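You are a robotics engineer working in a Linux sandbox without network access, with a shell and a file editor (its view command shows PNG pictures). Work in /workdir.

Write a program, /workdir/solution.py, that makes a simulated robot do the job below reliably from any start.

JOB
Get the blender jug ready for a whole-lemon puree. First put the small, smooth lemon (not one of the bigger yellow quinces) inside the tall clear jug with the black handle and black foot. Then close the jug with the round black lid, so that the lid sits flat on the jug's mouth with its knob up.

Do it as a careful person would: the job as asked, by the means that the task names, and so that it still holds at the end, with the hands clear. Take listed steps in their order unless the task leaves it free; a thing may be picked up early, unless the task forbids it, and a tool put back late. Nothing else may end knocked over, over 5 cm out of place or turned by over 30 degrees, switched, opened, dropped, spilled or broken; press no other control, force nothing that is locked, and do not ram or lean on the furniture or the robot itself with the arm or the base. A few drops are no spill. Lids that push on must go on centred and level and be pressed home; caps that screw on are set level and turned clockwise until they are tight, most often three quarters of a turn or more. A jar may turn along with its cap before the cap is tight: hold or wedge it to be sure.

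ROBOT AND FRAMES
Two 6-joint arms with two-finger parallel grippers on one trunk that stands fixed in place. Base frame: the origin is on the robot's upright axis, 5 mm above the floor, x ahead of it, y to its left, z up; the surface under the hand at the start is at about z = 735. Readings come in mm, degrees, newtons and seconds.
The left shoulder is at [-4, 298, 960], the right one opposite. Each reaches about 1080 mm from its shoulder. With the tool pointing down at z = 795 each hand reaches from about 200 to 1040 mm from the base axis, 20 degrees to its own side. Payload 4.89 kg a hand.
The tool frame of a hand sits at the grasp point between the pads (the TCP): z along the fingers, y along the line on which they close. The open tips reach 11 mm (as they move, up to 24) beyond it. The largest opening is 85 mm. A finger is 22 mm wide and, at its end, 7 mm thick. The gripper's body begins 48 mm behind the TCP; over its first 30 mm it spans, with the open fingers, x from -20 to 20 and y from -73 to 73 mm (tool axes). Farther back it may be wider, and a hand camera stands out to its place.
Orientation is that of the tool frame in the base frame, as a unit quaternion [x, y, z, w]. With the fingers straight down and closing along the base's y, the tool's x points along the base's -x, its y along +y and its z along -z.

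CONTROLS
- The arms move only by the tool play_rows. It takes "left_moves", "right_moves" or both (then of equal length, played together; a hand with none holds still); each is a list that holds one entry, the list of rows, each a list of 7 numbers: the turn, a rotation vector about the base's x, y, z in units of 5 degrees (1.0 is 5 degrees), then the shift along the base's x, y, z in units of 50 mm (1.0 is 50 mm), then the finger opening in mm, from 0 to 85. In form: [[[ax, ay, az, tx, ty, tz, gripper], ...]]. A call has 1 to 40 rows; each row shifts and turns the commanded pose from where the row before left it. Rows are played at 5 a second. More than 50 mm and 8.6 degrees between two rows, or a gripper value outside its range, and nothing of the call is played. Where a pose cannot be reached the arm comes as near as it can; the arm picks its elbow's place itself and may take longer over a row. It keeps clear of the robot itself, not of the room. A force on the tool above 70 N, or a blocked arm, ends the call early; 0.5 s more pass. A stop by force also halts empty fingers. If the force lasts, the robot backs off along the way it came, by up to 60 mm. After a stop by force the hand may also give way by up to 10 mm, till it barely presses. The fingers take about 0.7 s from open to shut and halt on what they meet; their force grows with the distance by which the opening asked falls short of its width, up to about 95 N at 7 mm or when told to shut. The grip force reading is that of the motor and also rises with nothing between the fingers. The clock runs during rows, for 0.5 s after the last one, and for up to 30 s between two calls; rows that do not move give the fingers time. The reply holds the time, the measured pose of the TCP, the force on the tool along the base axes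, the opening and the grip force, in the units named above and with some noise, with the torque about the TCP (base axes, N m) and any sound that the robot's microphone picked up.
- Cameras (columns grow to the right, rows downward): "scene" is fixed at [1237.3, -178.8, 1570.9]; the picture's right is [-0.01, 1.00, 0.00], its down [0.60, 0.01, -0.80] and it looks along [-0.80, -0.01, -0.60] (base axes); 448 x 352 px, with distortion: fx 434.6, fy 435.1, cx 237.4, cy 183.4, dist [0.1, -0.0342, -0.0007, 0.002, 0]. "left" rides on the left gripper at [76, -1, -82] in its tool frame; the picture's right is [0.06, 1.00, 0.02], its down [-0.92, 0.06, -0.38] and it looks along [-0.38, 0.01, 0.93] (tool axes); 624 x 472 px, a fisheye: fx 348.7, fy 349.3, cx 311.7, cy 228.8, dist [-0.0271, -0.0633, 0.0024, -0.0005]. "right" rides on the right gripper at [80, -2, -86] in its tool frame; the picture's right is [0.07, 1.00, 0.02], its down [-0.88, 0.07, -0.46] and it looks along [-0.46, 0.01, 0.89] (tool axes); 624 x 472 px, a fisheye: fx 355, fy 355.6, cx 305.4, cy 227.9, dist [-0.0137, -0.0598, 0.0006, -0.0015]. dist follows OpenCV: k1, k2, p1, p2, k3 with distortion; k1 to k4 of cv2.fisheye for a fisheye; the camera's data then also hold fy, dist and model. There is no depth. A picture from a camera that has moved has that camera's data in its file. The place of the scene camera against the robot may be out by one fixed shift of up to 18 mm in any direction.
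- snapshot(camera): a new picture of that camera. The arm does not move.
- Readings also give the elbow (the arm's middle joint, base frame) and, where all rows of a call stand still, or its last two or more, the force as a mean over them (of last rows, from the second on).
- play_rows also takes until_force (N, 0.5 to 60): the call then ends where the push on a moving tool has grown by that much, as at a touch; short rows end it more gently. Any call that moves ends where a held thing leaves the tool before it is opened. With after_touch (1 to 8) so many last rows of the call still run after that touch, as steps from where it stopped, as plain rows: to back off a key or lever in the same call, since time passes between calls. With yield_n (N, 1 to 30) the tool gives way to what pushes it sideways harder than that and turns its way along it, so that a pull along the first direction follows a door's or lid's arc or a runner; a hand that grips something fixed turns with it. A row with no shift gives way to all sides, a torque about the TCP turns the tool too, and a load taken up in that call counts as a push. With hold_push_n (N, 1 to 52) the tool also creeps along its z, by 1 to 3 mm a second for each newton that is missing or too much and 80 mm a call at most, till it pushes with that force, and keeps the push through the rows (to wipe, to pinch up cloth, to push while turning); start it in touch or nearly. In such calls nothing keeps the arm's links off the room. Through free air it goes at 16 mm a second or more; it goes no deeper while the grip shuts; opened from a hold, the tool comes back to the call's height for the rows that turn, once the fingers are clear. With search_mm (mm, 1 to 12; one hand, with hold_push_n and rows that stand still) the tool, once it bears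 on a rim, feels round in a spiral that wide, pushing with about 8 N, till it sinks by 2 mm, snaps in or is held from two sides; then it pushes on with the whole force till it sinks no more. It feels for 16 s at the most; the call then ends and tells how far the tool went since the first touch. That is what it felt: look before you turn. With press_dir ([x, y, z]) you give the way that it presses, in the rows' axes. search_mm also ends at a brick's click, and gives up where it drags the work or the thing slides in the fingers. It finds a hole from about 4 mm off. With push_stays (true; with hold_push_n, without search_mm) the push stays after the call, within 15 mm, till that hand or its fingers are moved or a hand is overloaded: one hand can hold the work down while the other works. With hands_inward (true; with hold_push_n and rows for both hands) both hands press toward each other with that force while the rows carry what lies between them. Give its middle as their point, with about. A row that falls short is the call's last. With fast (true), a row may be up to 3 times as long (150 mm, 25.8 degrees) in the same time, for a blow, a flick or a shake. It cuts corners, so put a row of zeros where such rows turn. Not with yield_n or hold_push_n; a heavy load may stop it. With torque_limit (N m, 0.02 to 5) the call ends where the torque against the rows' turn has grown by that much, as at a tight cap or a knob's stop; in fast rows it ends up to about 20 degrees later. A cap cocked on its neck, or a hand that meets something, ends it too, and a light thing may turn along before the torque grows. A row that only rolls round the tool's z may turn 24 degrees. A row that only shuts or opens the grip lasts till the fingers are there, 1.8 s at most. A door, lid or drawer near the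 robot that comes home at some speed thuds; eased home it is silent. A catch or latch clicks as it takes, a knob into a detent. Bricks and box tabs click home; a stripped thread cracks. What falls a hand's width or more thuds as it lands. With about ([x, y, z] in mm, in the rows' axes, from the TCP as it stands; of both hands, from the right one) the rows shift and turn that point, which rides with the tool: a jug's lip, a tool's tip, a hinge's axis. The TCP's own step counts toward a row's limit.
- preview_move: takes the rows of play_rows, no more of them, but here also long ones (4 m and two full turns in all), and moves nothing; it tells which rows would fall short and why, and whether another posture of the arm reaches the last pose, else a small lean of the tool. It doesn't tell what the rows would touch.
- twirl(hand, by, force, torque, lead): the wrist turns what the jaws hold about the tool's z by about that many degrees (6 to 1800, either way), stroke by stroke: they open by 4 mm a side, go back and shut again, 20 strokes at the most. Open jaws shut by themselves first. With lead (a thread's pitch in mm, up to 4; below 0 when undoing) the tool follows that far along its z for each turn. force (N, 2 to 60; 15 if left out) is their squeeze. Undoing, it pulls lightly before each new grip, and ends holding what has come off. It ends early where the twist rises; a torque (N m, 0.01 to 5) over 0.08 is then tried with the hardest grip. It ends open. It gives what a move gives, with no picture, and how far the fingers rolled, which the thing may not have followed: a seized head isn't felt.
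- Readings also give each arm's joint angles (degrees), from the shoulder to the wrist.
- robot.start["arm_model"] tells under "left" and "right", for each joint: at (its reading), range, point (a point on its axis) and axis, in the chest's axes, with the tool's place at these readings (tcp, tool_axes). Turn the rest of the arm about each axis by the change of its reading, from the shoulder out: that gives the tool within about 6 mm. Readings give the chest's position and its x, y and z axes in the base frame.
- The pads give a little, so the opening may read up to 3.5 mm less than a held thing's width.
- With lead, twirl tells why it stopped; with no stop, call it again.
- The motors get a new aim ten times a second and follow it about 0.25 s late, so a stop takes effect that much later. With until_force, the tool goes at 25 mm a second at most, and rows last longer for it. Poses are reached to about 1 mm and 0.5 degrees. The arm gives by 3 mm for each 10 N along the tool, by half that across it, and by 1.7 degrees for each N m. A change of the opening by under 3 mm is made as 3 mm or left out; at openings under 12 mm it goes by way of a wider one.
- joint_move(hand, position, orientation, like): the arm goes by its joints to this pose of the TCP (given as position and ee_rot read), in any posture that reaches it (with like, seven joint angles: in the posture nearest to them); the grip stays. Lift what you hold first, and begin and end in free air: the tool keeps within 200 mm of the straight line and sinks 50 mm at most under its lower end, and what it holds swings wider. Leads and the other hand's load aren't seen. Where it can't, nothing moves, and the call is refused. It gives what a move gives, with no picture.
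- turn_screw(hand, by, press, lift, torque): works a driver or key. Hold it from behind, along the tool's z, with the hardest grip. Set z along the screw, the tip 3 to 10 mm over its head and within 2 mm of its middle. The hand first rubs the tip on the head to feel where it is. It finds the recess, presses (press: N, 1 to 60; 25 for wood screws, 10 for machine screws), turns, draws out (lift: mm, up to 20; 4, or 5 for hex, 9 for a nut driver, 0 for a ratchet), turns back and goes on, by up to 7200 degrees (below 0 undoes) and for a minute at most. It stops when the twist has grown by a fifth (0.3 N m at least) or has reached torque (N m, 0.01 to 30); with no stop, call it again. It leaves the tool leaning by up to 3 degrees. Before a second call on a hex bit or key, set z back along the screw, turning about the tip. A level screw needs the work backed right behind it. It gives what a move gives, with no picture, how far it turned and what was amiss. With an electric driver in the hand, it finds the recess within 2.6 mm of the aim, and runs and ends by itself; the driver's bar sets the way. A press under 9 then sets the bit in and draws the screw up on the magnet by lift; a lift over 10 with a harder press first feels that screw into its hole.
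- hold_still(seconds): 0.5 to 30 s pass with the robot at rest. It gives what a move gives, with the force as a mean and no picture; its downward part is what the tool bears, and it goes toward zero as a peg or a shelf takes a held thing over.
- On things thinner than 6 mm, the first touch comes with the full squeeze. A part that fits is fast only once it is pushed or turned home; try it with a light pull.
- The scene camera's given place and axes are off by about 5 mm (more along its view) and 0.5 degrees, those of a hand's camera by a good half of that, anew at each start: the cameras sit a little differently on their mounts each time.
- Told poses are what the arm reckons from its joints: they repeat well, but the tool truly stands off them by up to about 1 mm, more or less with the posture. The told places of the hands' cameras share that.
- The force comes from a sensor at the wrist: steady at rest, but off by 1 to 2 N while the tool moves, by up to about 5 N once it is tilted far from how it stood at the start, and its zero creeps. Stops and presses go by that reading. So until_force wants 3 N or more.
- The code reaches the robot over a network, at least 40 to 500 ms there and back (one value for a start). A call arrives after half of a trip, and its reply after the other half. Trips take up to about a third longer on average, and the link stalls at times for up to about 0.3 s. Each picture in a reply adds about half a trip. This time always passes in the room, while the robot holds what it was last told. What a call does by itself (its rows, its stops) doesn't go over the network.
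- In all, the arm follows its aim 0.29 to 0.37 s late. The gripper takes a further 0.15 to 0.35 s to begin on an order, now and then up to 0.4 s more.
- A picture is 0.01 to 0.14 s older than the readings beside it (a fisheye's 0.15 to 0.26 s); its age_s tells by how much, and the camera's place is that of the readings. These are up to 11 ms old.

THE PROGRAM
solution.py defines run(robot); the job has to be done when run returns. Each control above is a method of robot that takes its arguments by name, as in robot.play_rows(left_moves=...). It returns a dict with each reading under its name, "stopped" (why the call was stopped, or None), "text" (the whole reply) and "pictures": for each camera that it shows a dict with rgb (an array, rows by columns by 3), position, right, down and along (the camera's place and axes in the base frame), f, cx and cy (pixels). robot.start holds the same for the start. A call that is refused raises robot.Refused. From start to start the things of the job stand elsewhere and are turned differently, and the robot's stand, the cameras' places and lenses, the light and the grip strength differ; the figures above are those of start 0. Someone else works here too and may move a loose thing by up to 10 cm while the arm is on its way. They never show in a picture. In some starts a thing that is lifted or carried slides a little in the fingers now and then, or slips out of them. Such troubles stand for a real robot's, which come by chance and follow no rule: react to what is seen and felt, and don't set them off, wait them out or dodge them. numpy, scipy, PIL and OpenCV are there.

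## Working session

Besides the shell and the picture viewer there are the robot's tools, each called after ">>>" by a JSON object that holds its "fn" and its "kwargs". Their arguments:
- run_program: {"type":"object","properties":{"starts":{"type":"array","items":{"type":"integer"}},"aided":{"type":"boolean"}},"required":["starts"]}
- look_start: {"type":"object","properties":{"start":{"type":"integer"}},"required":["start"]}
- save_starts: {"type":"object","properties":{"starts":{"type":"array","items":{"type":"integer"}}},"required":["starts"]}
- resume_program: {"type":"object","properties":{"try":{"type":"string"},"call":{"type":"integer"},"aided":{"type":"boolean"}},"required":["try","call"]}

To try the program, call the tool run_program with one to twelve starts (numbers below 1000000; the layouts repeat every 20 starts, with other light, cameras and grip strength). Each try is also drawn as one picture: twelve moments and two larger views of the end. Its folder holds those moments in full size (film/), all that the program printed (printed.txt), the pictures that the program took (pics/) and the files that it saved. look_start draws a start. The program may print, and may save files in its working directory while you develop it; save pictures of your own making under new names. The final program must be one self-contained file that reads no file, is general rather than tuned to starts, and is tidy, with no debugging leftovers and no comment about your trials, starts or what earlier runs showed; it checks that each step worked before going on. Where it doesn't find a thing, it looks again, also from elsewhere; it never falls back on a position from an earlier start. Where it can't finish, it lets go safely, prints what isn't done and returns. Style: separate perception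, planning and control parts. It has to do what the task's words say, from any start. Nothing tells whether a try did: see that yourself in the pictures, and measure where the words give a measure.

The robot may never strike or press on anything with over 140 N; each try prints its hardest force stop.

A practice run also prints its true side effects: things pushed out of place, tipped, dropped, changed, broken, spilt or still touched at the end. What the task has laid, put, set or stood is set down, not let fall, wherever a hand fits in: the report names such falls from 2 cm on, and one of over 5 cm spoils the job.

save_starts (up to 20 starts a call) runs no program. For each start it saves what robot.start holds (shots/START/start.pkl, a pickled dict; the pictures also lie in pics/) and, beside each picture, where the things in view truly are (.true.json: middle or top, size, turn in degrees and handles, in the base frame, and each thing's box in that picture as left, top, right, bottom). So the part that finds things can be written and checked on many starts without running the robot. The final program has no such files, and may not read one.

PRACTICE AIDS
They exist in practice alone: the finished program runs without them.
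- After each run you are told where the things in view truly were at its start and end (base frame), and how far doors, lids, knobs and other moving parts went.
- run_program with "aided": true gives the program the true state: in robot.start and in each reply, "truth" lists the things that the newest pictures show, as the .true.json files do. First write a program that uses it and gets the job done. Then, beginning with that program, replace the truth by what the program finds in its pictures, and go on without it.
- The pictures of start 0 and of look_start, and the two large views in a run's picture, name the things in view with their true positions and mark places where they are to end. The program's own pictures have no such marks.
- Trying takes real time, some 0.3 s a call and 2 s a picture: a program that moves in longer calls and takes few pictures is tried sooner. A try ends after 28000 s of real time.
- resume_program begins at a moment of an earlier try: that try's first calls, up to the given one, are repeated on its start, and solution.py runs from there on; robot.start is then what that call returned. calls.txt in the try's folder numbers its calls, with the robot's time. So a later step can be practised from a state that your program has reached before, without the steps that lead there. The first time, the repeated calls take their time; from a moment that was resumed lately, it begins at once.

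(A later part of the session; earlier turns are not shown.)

View /workdir/v/g1.jpg

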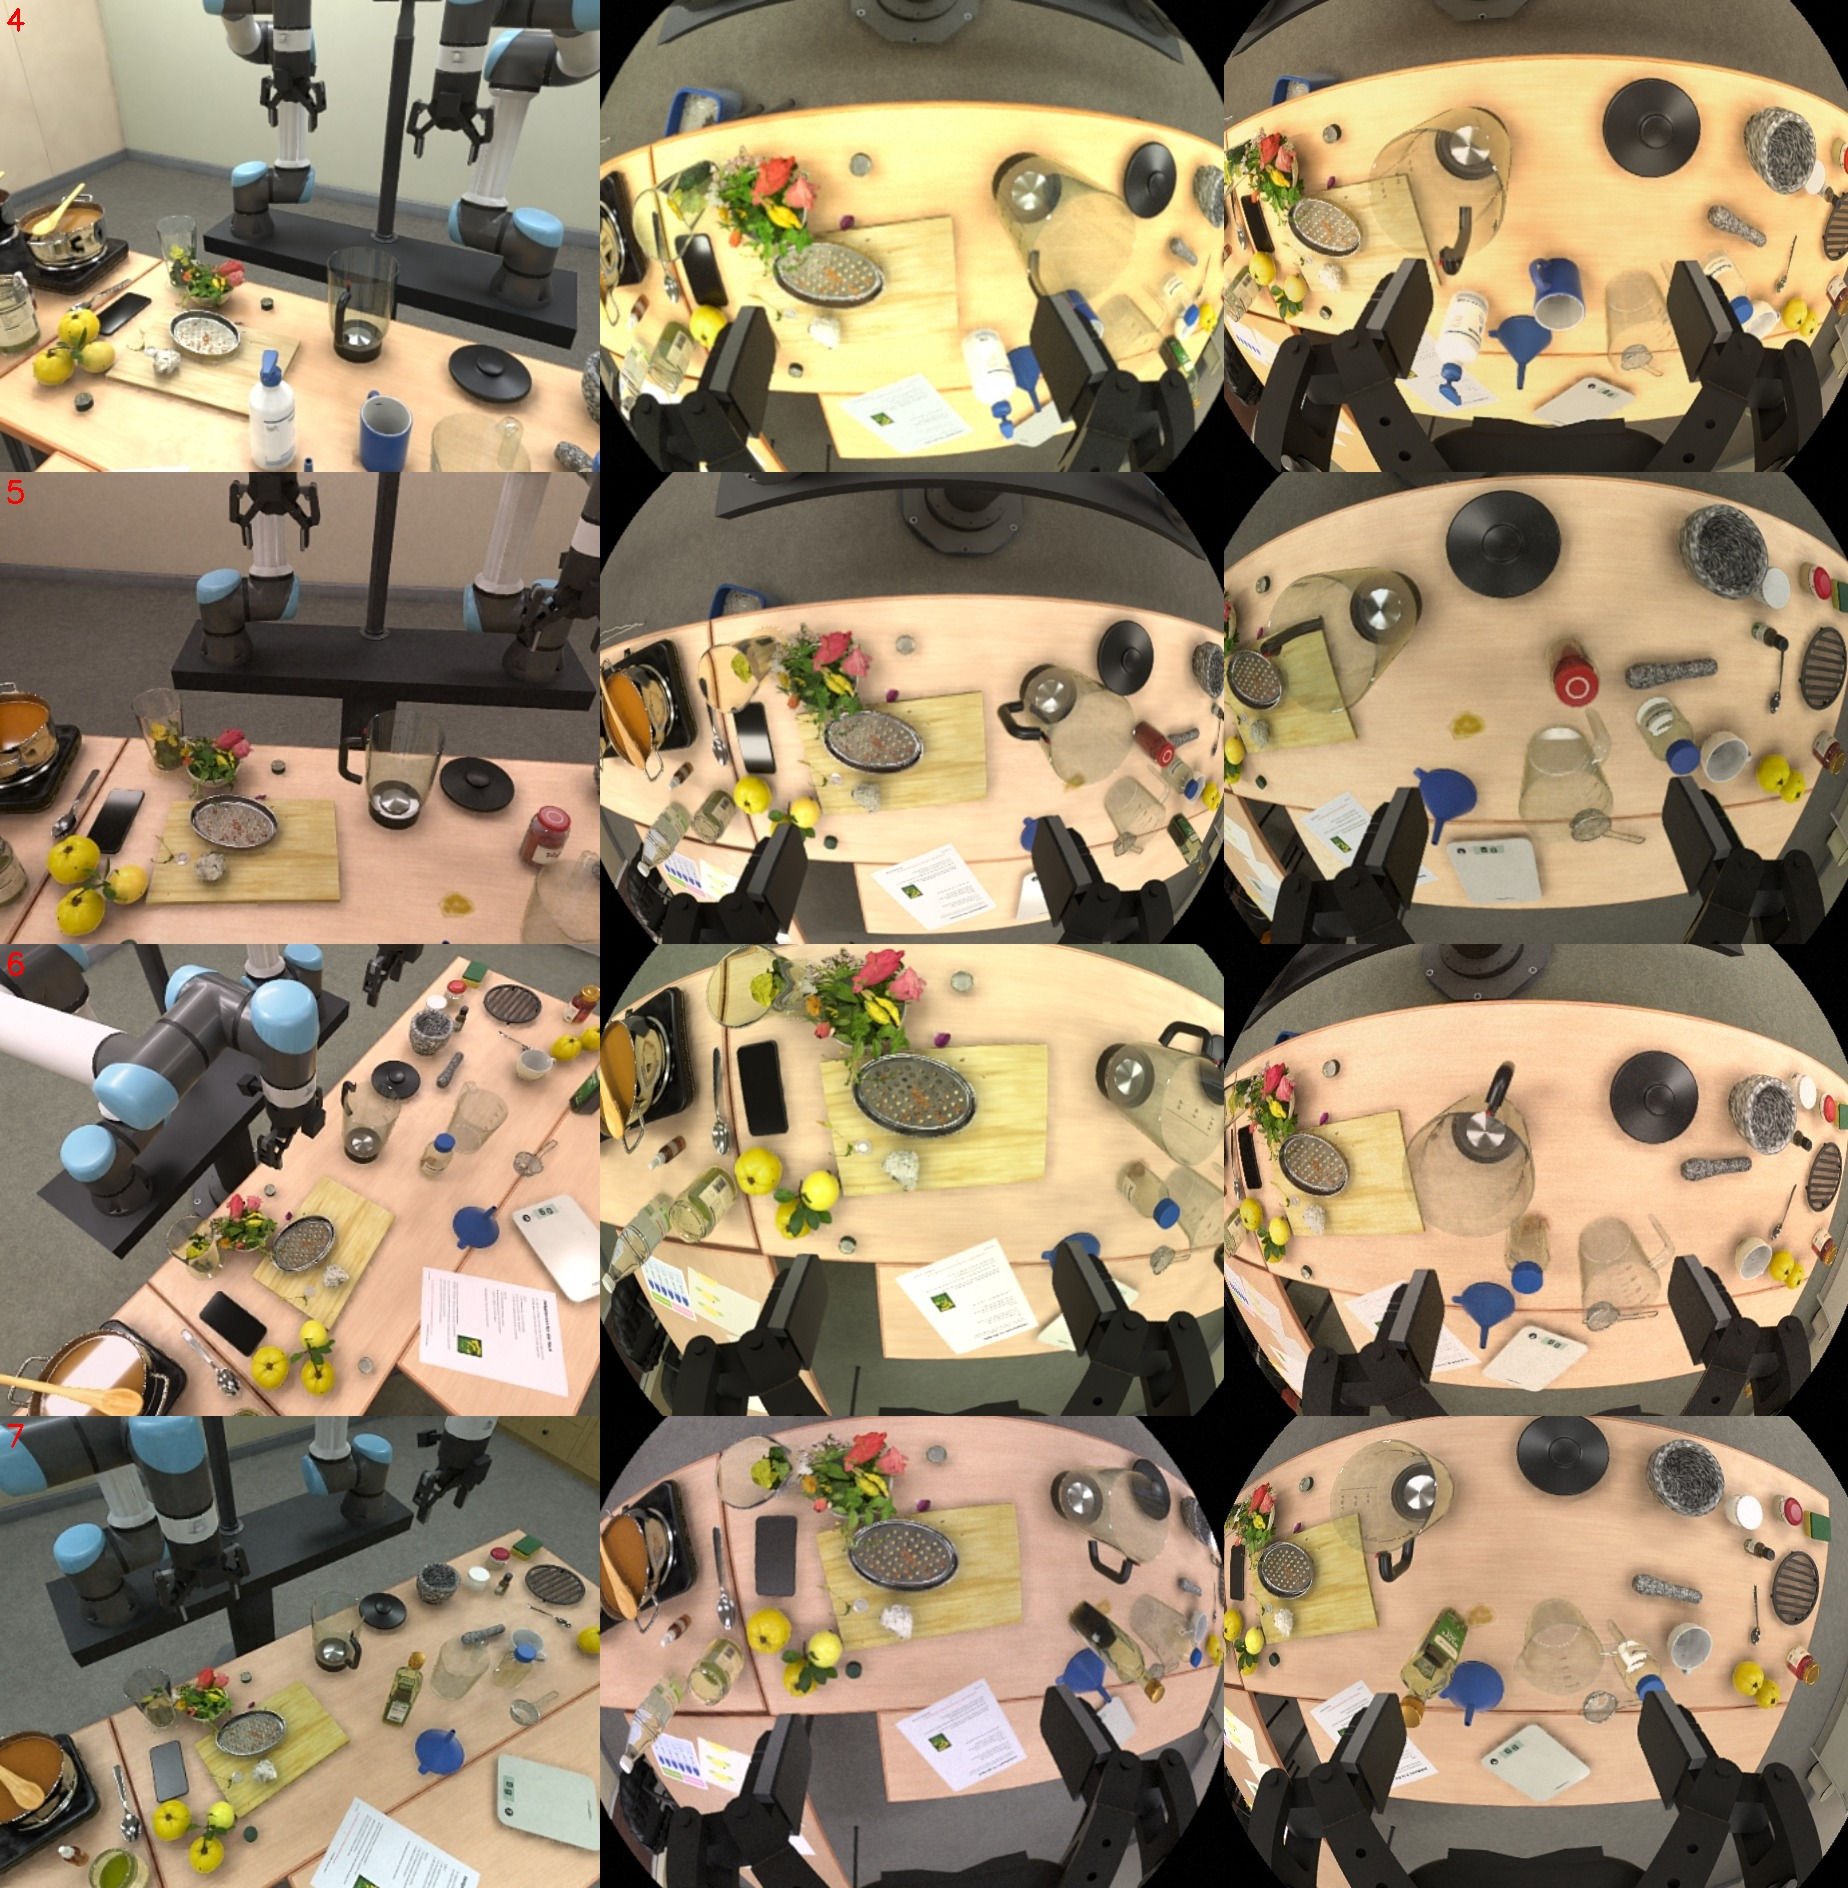

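```bash
cd /workdir; mkdir -p dev; cat > dev/base.py <<'EOF'
import pickle
import numpy as np
from scipy.spatial.transform import Rotation as Rot

DOWN = Rot.from_quat([0, 1, 0, 0])
def down(yaw=0.0):
    return Rot.from_euler('z', yaw, degrees=True) * DOWN

class Ctl:
    def __init__(s, robot):
        s.r = robot; s.last = robot.start; s.grip = {h: s.last[h+'_opening'] for h in ('left','right')}
        s.grip = {h: min(85, v) if s.last[h+'_finger_force'] < 5 else 0 for h, v in s.grip.items()}
        s.n = 0; s.truth = {}
        s.note(robot.start)
    def note(s, rep):
        for t in rep.get('truth', []) or []:
            if isinstance(t, dict): s.truth[t['name']] = t
    def pos(s, h): return np.array(s.last[h + '_position'], float)
    def rot(s, h): return Rot.from_quat(s.last[h + '_ee_rot'])
    def move(s, h, p=None, R=None, grip=None, step=40., turn=8., settle=0, **kw):
        if grip is not None: s.grip[h] = grip
        d = np.zeros(3) if p is None else np.array(p, float) - s.pos(h)
        w = np.zeros(3) if R is None else (R * s.rot(h).inv()).as_rotvec(degrees=True)
        n = int(max(1, np.ceil(np.linalg.norm(d) / step), np.ceil(np.linalg.norm(w) / turn)))
        rows = [[*(w / n / 5), *(d / n / 50), s.grip[h]]] * n + [[0]*6+[s.grip[h]]]*settle
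        rows = [[float(x) for x in r] for r in rows]
        for i in range(0, len(rows), 40):
            s.last = s.r.play_rows(**{h + '_moves': [rows[i:i + 40]]}, **kw)
            s.note(s.last)
            if s.last['stopped']: break
        print(h, 'to', None if p is None else np.round(p, 1), 'at', s.pos(h), 'F', s.last[h + '_contact_force'], 'open', s.last[h + '_opening'], s.last[h + '_finger_force'], 'stop', s.last['stopped'], 't', s.last['t'], [ (k,s.last[k]) for k in s.last if 'sound' in k or 'hear' in k])
        return s.last
    def snap(s, cam, tag=''):
        rep = s.r.snapshot(camera=cam); s.note(rep)
        pic = rep['pictures'][cam]
        pickle.dump({'pic': pic, 'truth': rep.get('truth'), 'state': {k: v for k, v in s.last.items() if k not in ('pictures', 'truth')}}, open(f'snap_{s.n:02d}_{cam}_{tag}.pkl', 'wb')); s.n += 1
        return pic
EOF
cat > dev/e1.py <<'EOF'

def run(robot):
    c = Ctl(robot)
    print(type(robot.start['truth']), str(robot.start['truth'])[:300])
    lem = np.array(c.truth['lemon']['centre']); lid = np.array(c.truth['blender lid']['centre'])
    J = c.truth['blender jug']; a = np.radians(J['yaw'])
    jug = np.array(J['centre']) - (J['size'][0] - J['size'][1]) / 2 * np.array([np.cos(a), np.sin(a), 0])
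    z0, z1 = J['foot_top_z']
    r = c.move('right', [lem[0], lem[1], z0 + 330], down(), settle=1)
    print({k: v for k, v in r.items() if k not in ('pictures', 'truth')}, list(r['pictures']))
    c.snap('right', 'lem')
    c.move('right', lem + [0, 0, 130], down(), settle=1); c.snap('right', 'lem')
    c.move('right', [lem[0], lem[1], z0 + 400], down())
    c.move('left', [lid[0], lid[1], z0 + 330], down(), settle=1); c.snap('left', 'lid')
    c.move('left', lid + [0, 0, 110], down(), settle=1); c.snap('left', 'lid')
    c.move('left', [lid[0], lid[1], z0 + 330], down())
    c.move('left', [jug[0], jug[1], z1 + 110], down(), settle=1); c.snap('left', 'jug')
    c.move('left', [jug[0] + 76, jug[1], z1 + 110], down(), settle=1); c.snap('left', 'jug')
    c.move('left', [lid[0], lid[1]+100, z0 + 450], down())
    R = Rot.from_euler('x', 50, degrees=True) * down(90)
    c.move('right', [jug[0], jug[1] - 260, z0 + 400], down(90))
    c.move('right', [jug[0], jug[1] - 260, z0 + 260], R, settle=1); c.snap('right', 'side')
    c.move('left', [jug[0], jug[1], z1 + 40], down(90), grip=63, settle=1); c.snap('right', 'side'); c.snap('scene')
EOF
cat dev/base.py dev/e1.py > solution.py
```

```text
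(no output)
```

>>> {"fn": "run_program", "kwargs": {"starts": [0], "aided": true}}

```text
start 0: the program ran to its end; ended at 28 s after 21 calls; force stops 0; side effects: none; picture: runs/002_start0/film.png
truly, at the start (base frame, mm): lemon middle [665.0, -492.0, 767.0], turned -96.0 degrees; blender jug middle [466.0, -4.0, 845.0], turned -96.0 degrees; blender lid middle [393.0, 223.0, 756.0], turned -179.0 degrees; lid middle [695.0, 121.0, 1016.0], turned 66.0 degrees
truly, at the end (base frame, mm): lemon middle [665.0, -492.0, 767.0], turned -96.0 degrees; blender jug middle [466.0, -4.0, 845.0], turned -96.0 degrees; blender lid middle [393.0, 223.0, 756.0], turned -179.0 degrees; lid safety pin middle [460.0, -53.0, 950.0], slid to -0.0 (shut 0.0, open 5.0); mallow flower middle [414.0, -336.0, 796.0], turned -97.0 degrees; pink rose middle [355.0, -311.0, 810.0], turned -97.0 degrees; evening primrose flower middle [382.0, -349.0, 808.0], turned -95.0 degrees; lid middle [695.0, 121.0, 1016.0], turned 66.0 degrees; rose petal middle [439.0, -271.0, 742.0], turned -96.0 degrees; mint sprig middle [421.0, -346.0, 777.0], turned -97.0 degrees; red rose middle [332.0, -346.0, 813.0], turned -96.0 degrees; oval grater middle [521.0, -317.0, 757.0], turned -109.0 degrees; short yarrow sprig middle [347.0, -335.0, 773.0], turned -97.0 degrees; thyme sprig middle [436.0, -383.0, 772.0], turned -96.0 degrees; lemon balm sprig middle [410.0, -384.0, 783.0], turned -95.0 degrees; chopping board middle [570.0, -282.0, 741.0], turned -90.0 degrees
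truly, parts that move: spray button slides from 0 (shut) to 5 (open) mm: -0 at the start, -0 to -0 on the way, -0 at the end; lid safety pin slides from 0 (shut) to 5 (open) mm: -0 at the start, -0 to -0 on the way, -0 at the end
t_elbow: [11.0, 437.9, 1382.0]\nright_position: [664.8, -492.3, 1064.8]\nright_ee_rot: [0.0, 1.0, 0.001, -0.001]\nright_contact_force: [-0.1, 0.1, 0.0]\nright_torque: [-0.04, -0.01, 0.01]\nright_opening: 85.1\nright_finger_force: 0.0\nright_joint angles: [-19.6, 14.7, 0.0, 84.7, 99.3, 89.9, -19.6]\nright_elbow: [163.9, -448.8, 1370.9]\nright joints allow a turn about the tool's z of: [190.0, -150.0]\nchest position: [0.0, 0.1, 960.0]\nchest axes: [[1.0, 0.0, 0.0], [0.0, 1.0, 0.0], [0.0, 0.0, 1.0]]", 't': 3.1, 'left_position': [373.6, 104.2, 1248.3], 'left_ee_rot': [0.001, 1.0, 0.001, 0.0], 'left_contact_force': [0.5, 0.2, 0.8], 'left_torque': [-0.02, 0.08, -0.01], 'left_opening': 85.1, 'left_finger_force': 0.2, 'left_joint angles': [27.7, -7.1, 0.0, 81.0, 73.9, 90.1, 27.6], 'left_elbow': [11.0, 437.9, 1382.0], 'right_position': [664.8, -492.3, 1064.8], 'right_ee_rot': [0.0, 1.0, 0.001, -0.001], 'right_contact_force': [-0.1, 0.1, 0.0], 'right_torque': [-0.04, -0.01, 0.01], 'right_opening': 85.1, 'right_finger_force': 0.0, 'right_joint angles': [-19.6, 14.7, 0.0, 84.7, 99.3, 89.9, -19.6], 'right_elbow': [163.9, -448.8, 1370.9], "right joints allow a turn about the tool's z of": [190.0, -150.0], 'chest position': [0.0, 0.1, 960.0], 'chest axes': [[1.0, 0.0, 0.0], [0.0, 1.0, 0.0], [0.0, 0.0, 1.0]]} []
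right to [ 665. -492.  897.] at [ 664.  -491.3  897.3] F [0.0, 0.2, 0.0] open 85.1 0.0 stop None t 5.1 []
right to [ 665. -492. 1135.] at [ 665.6 -492.6 1135.2] F [-0.2, -0.4, -0.2] open 85.1 0.0 stop None t 7.2 []
left to [ 393.  223. 1065.] at [ 392.2  223.3 1065.2] F [0.1, -0.6, 0.4] open 85.1 0.1 stop None t 9.3 []
left to [393. 223. 866.] at [393.5 223.2 866.2] F [0.2, -0.1, 0.7] open 85.1 0.2 stop None t 11.3 []
left to [ 393.  223. 1065.] at [ 393.   222.6 1065.3] F [0.6, 0.0, 0.0] open 85.1 0.1 stop None t 13.1 []
left to [ 469.    24.8 1065. ] at [ 469.6   24.2 1065.3] F [-0.1, 0.3, 0.7] open 85.1 0.0 stop None t 15.2 []
left to [ 545.    24.8 1065. ] at [ 544.8   25.3 1064.8] F [0.1, 0.3, 0.6] open 85.1 0.1 stop None t 16.6 []
left to [ 393.  323. 1185.] at [ 391.7  323.5 1185.4] F [1.1, -0.6, 0.5] open 85.1 0.0 stop None t 19.2 []
right to [ 469.  -235.2 1135. ] at [ 468.6 -235.1 1134.5] F [0.2, -0.2, -0.3] open 85.1 0.1 stop None t 22.4 []
right to [ 469.  -235.2  995. ] at [ 469.6 -235.2  995.3] F [-0.3, 0.6, 0.3] open 85.1 0.1 stop None t 24.6 []
left to [469.   24.8 995. ] at [469.2  25.1 994.8] F [0.4, -0.2, 0.7] open 63.2 0.2 stop None t 28.1 []
```

```bash
cd /workdir; ls runs/002_start0 runs/002_start0/pics; head -c 1000 runs/002_start0/printed.txt; cat > dev/mont.py <<'EOF'
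import sys,cv2,numpy as np
out,cols=sys.argv[1],int(sys.argv[2]); fs=sys.argv[3:]
ims=[cv2.resize(cv2.imread(f),(624,472)) for f in fs]
for im,f in zip(ims,fs): cv2.putText(im,f[-40:],(3,465),0,.45,(0,255,255),1)
while len(ims)%cols: ims.append(np.zeros_like(ims[0]))
cv2.imwrite(out,np.vstack([np.hstack(ims[i:i+cols]) for i in range(0,len(ims),cols)]),[1,92])
EOF
python3 dev/mont.py v/a.jpg 3 $(ls runs/002_start0/pics/*.png | grep -v 000_)
```

```text
runs/002_start0:
calls.txt
film
film.png
pics
printed.txt
snap_00_right_lem.pkl
snap_01_right_lem.pkl
snap_02_left_lid.pkl
snap_03_left_lid.pkl
snap_04_left_jug.pkl
snap_05_left_jug.pkl
snap_06_right_side.pkl
snap_07_right_side.pkl
snap_08_scene_.pkl
solution.py

runs/002_start0/pics:
000_left.json
000_left.png
000_right.json
000_right.png
000_scene.json
000_scene.png
002_right.json
002_right.png
005_right.json
005_right.png
008_left.json
008_left.png
011_left.json
011_left.png
014_left.json
014_left.png
017_left.json
017_left.png
022_right.json
022_right.png
025_right.json
025_right.png
026_scene.json
026_scene.png
<class 'list'> [{'name': 'lemon', 'centre': [665.0, -492.0, 767.0], 'size': [65.0, 68.0, 64.0], 'yaw': -96.0, 'tilt': 0, 'foot_top_z': [735.0, 799.0]}, {'name': 'blender jug', 'centre': [466.0, -4.0, 845.0], 'size': [204.0, 146.0, 220.0], 'yaw': -96.0, 'tilt': 0, 'foot_top_z': [735.0, 955.0], 'handles': [[456.0, -
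right to [ 665. -492. 1065.] at [ 664.8 -492.3 1064.8] F [-0.1, 0.1, 0.0] open 85.1 0.0 stop None t 3.1 []
{'stopped': None, 'text': "t: 3.1\nleft_position: [373.6, 104.2, 1248.3]\nleft_ee_rot: [0.001, 1.0, 0.001, 0.0]\nleft_contact_force: [0.5, 0.2, 0.8]\nleft_torque: [-0.02, 0.08, -0.01]\nleft_opening: 85.1\nleft_finger_force: 0.2\nleft_joint angles: [27.7, -7.1, 0.0, 81.0, 73.9, 90.1, 27.6]\nleft_elbow: [11.0, 437.9, 1382.0]\nright_position: [664.8, -492.3, 1064.8]\nright_ee_rot: [0.0, 1.0, 0.001, -0.001]\nright_contact_force: [-0.1, 0.1, 0.0]\nright_torque: [-0.04, -0.01, 0.01]\nright_opening: 85.1\nright_finger_force: 0.0\nright_joint angles: [-19.6, 14.7, 0.0, 84.7, 99.
```

View /workdir/v/a.jpg

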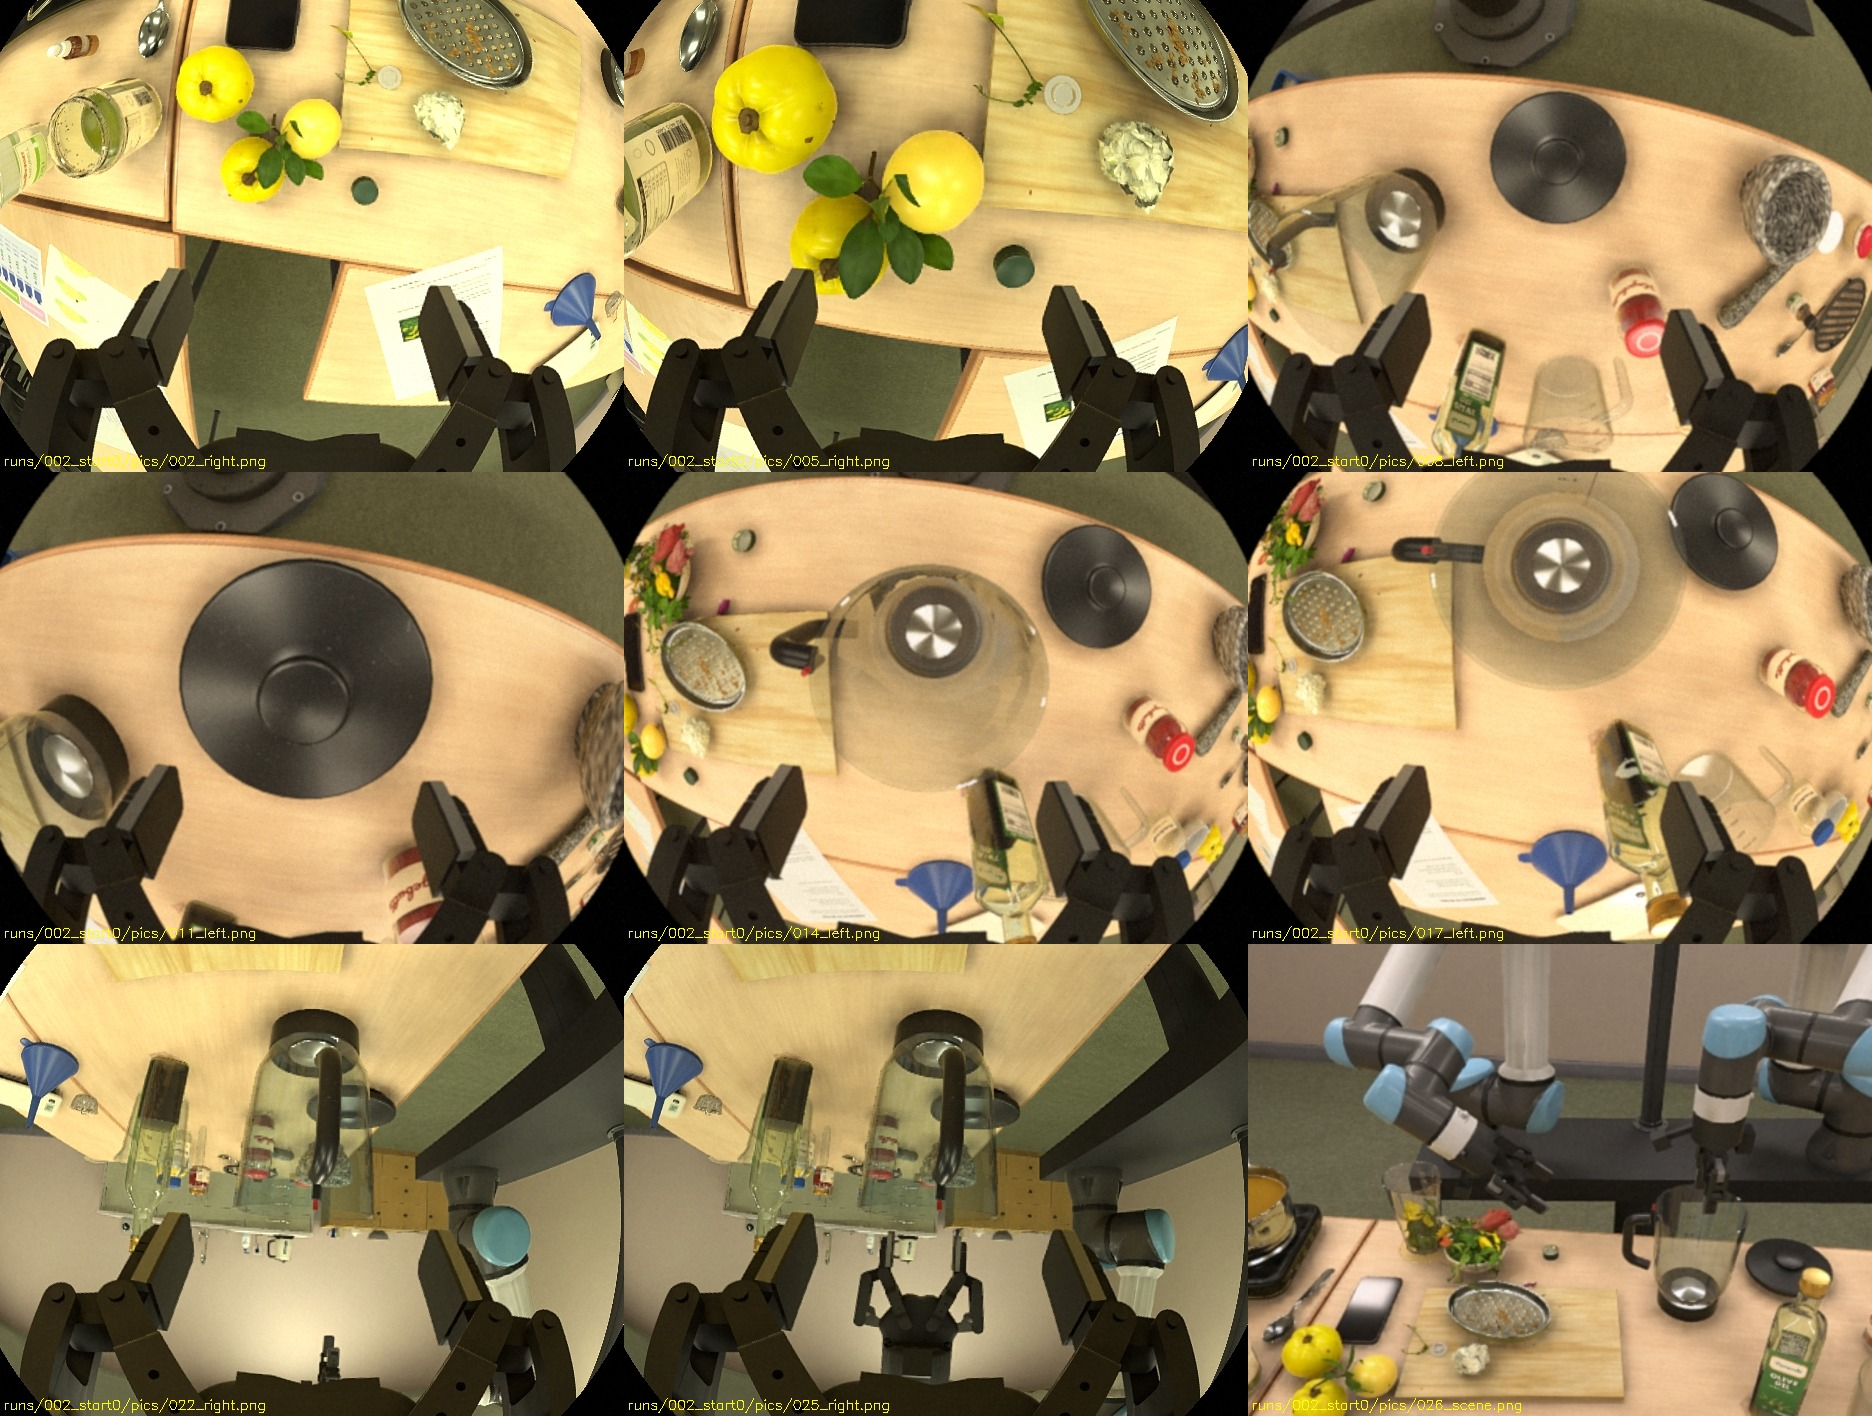

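```bash
cd /workdir; cat > dev/e2.py <<'EOF'

def show(c, *names):
    for n in names: print('   ', n, {k: v for k, v in c.truth[n].items() if k != 'name'})
def run(robot):
    c = Ctl(robot)
    lem = np.array(c.truth['lemon']['centre']); lid = np.array(c.truth['blender lid']['centre'])
    J = c.truth['blender jug']; a = np.radians(J['yaw'])
    jug = np.array(J['centre']) - (J['size'][0] - J['size'][1]*1.025) / 2 * np.array([np.cos(a), np.sin(a), 0])
    z0, z1 = J['foot_top_z']; lt = c.truth['blender lid']['foot_top_z'][1]
    c.move('left', [lid[0], lid[1]+120, z0 + 400], down())
    c.move('right', [lem[0], lem[1], z0 + 330], down(-50), settle=1)
    c.move('right', lem + [0, 0, 70], down(-50), settle=1); c.snap('right', 'lem')
    c.move('right', lem + [0, 0, 8], down(-50), until_force=6)
    c.move('right', grip=58, settle=1); c.snap('right', 'lem'); show(c, 'lemon')
    c.move('right', [lem[0], lem[1], z1 + 100], settle=2); c.snap('right', 'lem'); show(c, 'lemon')
    c.move('right', [jug[0], jug[1], z1 + 100], down(0), settle=1)
    c.move('left', [jug[0], jug[1] + 300, z0 + 400], down(-90))
    c.move('left', [jug[0], jug[1] + 220, z0 + 260], Rot.from_euler('x', -60, degrees=True) * down(-90))
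    c.move('right', [jug[0], jug[1], z1 - 20], down(0), settle=1)
    c.move('right', [jug[0], jug[1], z1 - 140], down(0), until_force=4); c.snap('left', 'side');  c.snap('right', 'in'); show(c, 'lemon', 'blender jug')
    c.move('right', c.pos('right') + [0, 0, 3], settle=1)
    r = c.move('right', grip=72, settle=3); print(r['text'][-300:]); c.snap('left', 'side'); show(c, 'lemon', 'blender jug')
    c.move('right', [jug[0], jug[1], z1 + 100], down(0), settle=1); c.snap('right', 'in')
    c.move('left', [jug[0], jug[1] + 300, z0 + 400], down(-90))
    c.move('right', [jug[0], jug[1] - 260, z0 + 400], down(90))
    c.move('right', [jug[0], jug[1] - 220, z0 + 280], Rot.from_euler('x', 65, degrees=True) * down(90))
    c.move('left', [lid[0], lid[1], lt + 150], down(), settle=1)
    c.move('left', [lid[0], lid[1], lt + 30], down(), grip=70, settle=1)
    c.move('left', [lid[0], lid[1], lt - 20], down(), until_force=4)
    c.move('left', c.pos('left') + [0, 0, 6], settle=1)
    c.move('left', grip=0, settle=1); c.snap('left', 'lid'); show(c, 'blender lid')
    h = c.pos('left')[2] - z0
    c.move('left', [lid[0], lid[1], z1 + h + 40], settle=2); c.snap('left', 'lid'); show(c, 'blender lid')
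    c.move('left', [jug[0], jug[1], z1 + h + 40], settle=1); c.snap('right', 'side')
    c.move('left', [jug[0], jug[1], z1 + h - 40], until_force=8); c.snap('right', 'side'); show(c, 'blender lid', 'blender jug')
    r = c.move('left', [jug[0], jug[1], z1 + h - 40], until_force=30); print(r['text'][-300:]); c.snap('right', 'side'); show(c, 'blender lid', 'blender jug')
    c.move('left', grip=70, settle=1)
    c.move('left', c.pos('left') + [0, 0, 100], settle=1); c.snap('right', 'side'); c.snap('left', 'end'); show(c, 'blender lid', 'blender jug')
EOF
cat dev/base.py dev/e2.py > solution.py
```

```text
(no output)
```

>>> {"fn": "run_program", "kwargs": {"starts": [0], "aided": true}}

```text
start 0: the program ran to its end; ended at 65 s after 42 calls; force stops 0; side effects: quince tipped; quince was pushed out of place; picture: runs/003_start0/film.png
truly, at the start (base frame, mm): lemon middle [665.0, -492.0, 767.0], turned -96.0 degrees; blender jug middle [466.0, -4.0, 845.0], turned -96.0 degrees; blender lid middle [393.0, 223.0, 756.0], turned -179.0 degrees; lid middle [695.0, 121.0, 1016.0], turned 66.0 degrees
truly, at the end (base frame, mm): lemon middle [489.0, 19.0, 798.0], turned -62.0 degrees; blender jug middle [461.0, 0.0, 845.0], turned -98.0 degrees; blender lid middle [461.0, 27.0, 967.0], turned -179.0 degrees; lid safety pin middle [454.0, -50.0, 950.0], slid to -0.0 (shut 0.0, open 5.0); leafy quince middle [562.0, 26.0, 940.0], turned -73.0 degrees; lid middle [695.0, 121.0, 1016.0], turned 66.0 degrees; pink rose middle [355.0, -311.0, 810.0], turned -97.0 degrees; mallow flower middle [414.0, -336.0, 796.0], turned -97.0 degrees; evening primrose flower middle [382.0, -349.0, 808.0], turned -95.0 degrees; rose petal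 middle [439.0, -271.0, 742.0], turned -96.0 degrees; red rose middle [332.0, -346.0, 813.0], turned -96.0 degrees; oval grater middle [521.0, -317.0, 757.0], turned -109.0 degrees; mint sprig middle [421.0, -346.0, 777.0], turned -97.0 degrees; bottle cap middle [350.0, -234.0, 744.0], turned -96.0 degrees; short yarrow sprig middle [347.0, -335.0, 773.0], turned -97.0 degrees; chopping board middle [570.0, -282.0, 741.0], turned -90.0 degrees
truly, parts that move: lid safety pin slides from 0 (shut) to 5 (open) mm: -0 at the start, -0 to -0 on the way, -0 at the end
_z': [735.0, 777.0], 'handles': [[393.0, 223.0, 770.0]]}
left to [ 393.   223.  1044.1] at [ 392.9  223.1 1043.6] F [0.1, -0.6, -0.7] open 55.7 91.4 stop None t 54.3 []
    blender lid {'centre': [393.0, 223.0, 1016.0], 'size': [159.0, 155.0, 42.0], 'yaw': -179.0, 'tilt': 0, 'foot_top_z': [995.0, 1036.0], 'handles': [[393.0, 223.0, 1030.0]]}
left to [ 468.8   23.  1044.1] at [ 469.2   23.1 1043.8] F [-0.4, 0.4, -0.1] open 55.7 91.7 stop None t 56.6 []
left to [468.8  23.  964.1] at [469.4  22.9 996.8] F [-0.6, 0.6, 2.0] open 55.7 91.1 stop stopped in row 2 (left hand): the force on the tool changed by as much as was asked; the commanded pose now lies on the row's line, as far along as the tool got t 59.8 []
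    blender lid {'centre': [470.0, 23.0, 969.0], 'size': [159.0, 155.0, 42.0], 'yaw': -179.0, 'tilt': 2, 'foot_top_z': [945.0, 992.0], 'handles': [[470.0, 23.0, 983.0]]}
    blender jug {'centre': [465.0, -2.0, 846.0], 'size': [204.0, 146.0, 220.0], 'yaw': -98.0, 'tilt': 2, 'foot_top_z': [733.0, 959.0], 'handles': [[453.0, -90.0, 872.0]]}
left to [468.8  23.  964.1] at [469.6  22.8 996.4] F [-0.9, -0.2, 3.5] open 55.7 91.3 stop stopped in row 1 (left hand): the force on the tool changed by as much as was asked; the commanded pose now lies on the row's line, as far along as the tool got t 61.5 []
ol's z of: [200.0, -140.0]
chest position: [-0.1, 0.3, 960.0]
chest axes: [[1.0, 0.0, 0.0001], [0.0, 1.0, -0.0001], [-0.0001, 0.0001, 1.0]]
stopped in row 1 (left hand): the force on the tool changed by as much as was asked; the commanded pose now lies on the row's line, as far along as the tool got
    blender lid {'centre': [470.0, 23.0, 968.0], 'size': [159.0, 155.0, 42.0], 'yaw': -179.0, 'tilt': 2, 'foot_top_z': [945.0, 992.0], 'handles': [[470.0, 23.0, 983.0]]}
    blender jug {'centre': [466.0, -2.0, 846.0], 'size': [204.0, 146.0, 220.0], 'yaw': -98.0, 'tilt': 2, 'foot_top_z': [734.0, 959.0], 'handles': [[454.0, -90.0, 872.0]]}
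left to None at [469.6  22.8 995.5] F [0.2, -0.2, 1.0] open 70.1 0.1 stop None t 63.1 []
left to [ 469.6   22.8 1095.5] at [ 469.    22.8 1095.9] F [0.0, 0.3, 0.7] open 70.1 0.1 stop None t 64.6 []
    blender lid {'centre': [461.0, 27.0, 967.0], 'size': [159.0, 155.0, 42.0], 'yaw': -179.0, 'tilt': 4, 'foot_top_z': [940.0, 994.0], 'handles': [[460.0, 27.0, 981.0]]}
    blender jug {'centre': [461.0, 0.0, 845.0], 'size': [204.0, 146.0, 220.0], 'yaw': -98.0, 'tilt': 0, 'foot_top_z': [735.0, 955.0], 'handles': [[448.0, -88.0, 871.0]]}
```

```bash
cd /workdir; head -c 5000 runs/003_start0/printed.txt | cut -c1-200; python3 dev/mont.py v/a.jpg 3 $(ls runs/003_start0/pics/*.png | grep -v 000_ | sed -n '1,7p;9p;11p')
```

```text
left to [ 393.  343. 1135.] at [ 393.2  343.2 1135.1] F [0.0, 0.3, 0.7] open 85.1 0.2 stop None t 2.1 []
right to [ 665. -492. 1065.] at [ 664.9 -492.4 1064.9] F [-0.2, 0.3, -0.2] open 85.1 0.1 stop None t 5.2 []
right to [ 665. -492.  837.] at [ 664.2 -491.4  837.4] F [0.1, -0.4, 0.2] open 85.1 0.0 stop None t 7.3 []
right to [ 665. -492.  775.] at [ 664.9 -491.6  774.7] F [0.1, 0.3, 0.6] open 85.1 0.1 stop None t 10.6 []
right to None at [ 664.9 -491.4  775.1] F [-0.2, 0.2, 2.4] open 59.5 8.5 stop None t 12.1 []
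    lemon {'centre': [665.0, -492.0, 767.0], 'size': [65.0, 68.0, 64.0], 'yaw': -98.0, 'tilt': 6, 'foot_top_z': [730.0, 803.0]}
right to [ 665. -492. 1055.] at [ 664.9 -492.3 1054.9] F [0.4, 0.2, -3.1] open 59.5 7.7 stop None t 14.7 []
    lemon {'centre': [665.0, -493.0, 1046.0], 'size': [65.0, 68.0, 64.0], 'yaw': -98.0, 'tilt': 7, 'foot_top_z': [1010.0, 1083.0]}
right to [ 468.8   23.  1055. ] at [ 468.7   23.  1054.2] F [-0.2, -0.2, -3.2] open 59.5 7.5 stop None t 18.5 []
left to [ 468.8  323.  1135. ] at [ 469.   322.9 1134.8] F [-0.2, -0.5, 0.8] open 85.1 0.2 stop None t 21.8 []
left to [468.8 243.  995. ] at [469.  243.5 995. ] F [0.0, 0.3, 2.0] open 85.1 0.0 stop None t 24.1 []
right to [468.8  23.  935. ] at [469.4  23.  935.4] F [0.0, 0.1, -1.0] open 59.5 7.1 stop None t 25.6 []
right to [468.8  23.  815. ] at [469.   23.3 898.5] F [0.5, 0.3, -1.4] open 59.5 7.2 stop stopped in row 2 (right hand): the force on the tool changed by as much as was asked; the commanded pose now l
    lemon {'centre': [469.0, 23.0, 890.0], 'size': [65.0, 68.0, 64.0], 'yaw': -48.0, 'tilt': 6, 'foot_top_z': [853.0, 926.0]}
    blender jug {'centre': [462.0, -1.0, 845.0], 'size': [204.0, 146.0, 220.0], 'yaw': -98.0, 'tilt': 0, 'foot_top_z': [735.0, 955.0], 'handles': [[449.0, -89.0, 871.0]]}
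right to [469.   23.3 901.5] at [469.   23.5 901.2] F [-0.3, 0.3, -1.4] open 59.5 6.8 stop None t 29.4 []
right to None at [469.   23.8 901.2] F [0.2, 1.8, -0.1] open 72.0 0.0 stop None t 31.3 [('heard', 'thud')]

right_finger_force: 0.0
right_joint angles: [34.5, 21.9, 0.0, 100.6, 122.4, 90.0, 34.6]
right_elbow: [187.0, -323.8, 1354.1]
right joints allow a turn about the tool's z of: [140.0, -210.0]
chest position: [0.0, 0.2, 960.0]
chest axes: [[1.0, 0.0, 0.0], [0.0, 1.0, 0.0], [0.0, 0.0, 1.0]]
heard: thud
    lemon {'centre': [490.0, 18.0, 798.0], 'size': [65.0, 68.0, 64.0], 'yaw': -61.0, 'tilt': 48, 'foot_top_z': [742.0, 854.0]}
    blender jug {'centre': [462.0, -2.0, 845.0], 'size': [204.0, 146.0, 220.0], 'yaw': -98.0, 'tilt': 0, 'foot_top_z': [734.0, 956.0], 'handles': [[450.0, -90.0, 871.0]]}
right to [ 468.8   23.  1055. ] at [ 468.4   22.6 1055.1] F [0.1, 0.4, -0.1] open 72.0 0.1 stop None t 33.1 []
left to [ 468.8  323.  1135. ] at [ 469.1  322.9 1135.4] F [0.4, 0.2, 0.4] open 85.1 0.0 stop None t 35.6 []
right to [ 468.8 -237.  1135. ] at [ 468.7 -237.2 1135.1] F [0.5, 0.7, -0.4] open 72.0 0.0 stop None t 38.7 []
right to [ 468.8 -197.  1015. ] at [ 468.8 -196.  1015.6] F [-0.5, 0.4, 0.3] open 72.0 0.0 stop None t 41.1 []
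left to [393. 223. 927.] at [392.6 222.8 926.4] F [0.3, 0.1, 1.0] open 85.1 0.0 stop None t 44.6 []
left to [393. 223. 807.] at [393.6 223.7 807.4] F [0.3, -0.2, 0.6] open 70.4 0.0 stop None t 46.1 []
left to [393. 223. 757.] at [393.3 222.8 778. ] F [0.6, -0.6, 2.2] open 70.4 0.3 stop stopped in row 2 (left hand): the force on the tool changed by as much as was asked; the commanded pose now lies o
left to [393.3 222.8 784. ] at [393.2 223.1 783.9] F [0.4, 0.1, -0.1] open 70.4 0.0 stop None t 49.4 []
left to None at [393.2 223.1 784.1] F [0.0, -0.5, 0.9] open 55.7 91.2 stop None t 51.7 []
    blender lid {'centre': [393.0, 223.0, 756.0], 'size': [159.0, 155.0, 42.0], 'yaw': -179.0, 'tilt': 0, 'foot_top_z': [735.0, 777.0], 'handles': [[393.0, 223.0, 770.0]]}
left to [ 393.   223.  1044.1] at [ 392.9  223.1 1043.6] F [0.1, -0.6, -0.7] open 55.7 91.4 stop None t 54.3 []
    blender lid {'centre': [393.0, 223.0, 1016.0], 'size': [159.0, 155.0, 42.0], 'yaw': -179.0, 'tilt': 0, 'foot_top_z': [995.0, 1036.0], 'handles': [[393.0, 223.0, 1030.0]]}
left to [ 468.8   23.  1044.1] at [ 469.2   23.1 1043.8] F [-0.4, 0.4, -0.1] open 55.7 91.7 stop None t 56.6 []
left to [468.8  23.  964.1] at [469.4  22.9 996.8] F [-0.6, 0.6, 2.0] open 55.7 91.1 stop stopped in row 2 (left hand): the force on the tool changed by as much as was asked; the commanded pose now li
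    blender lid {'centre': [470.0, 23.0, 969.0], 'size': [159.0, 155.0, 42.0], 'yaw': -179.0, 'tilt': 2, 'foot_top_z': [945.0, 992.0], 'handles': [[470.0, 23.0, 983.0]]}
    blender jug {'centre': [465.0, -2.0, 846.0], 'size': [204.0, 146.0, 220.0], 'yaw': -98.0, 'tilt': 2, 'foot_top_z': [733.0, 959.0], 'handles': [[453.0, -90.0, 872.0]]}
left to [468.8  23.  964.1] at [469.6  22.8
```

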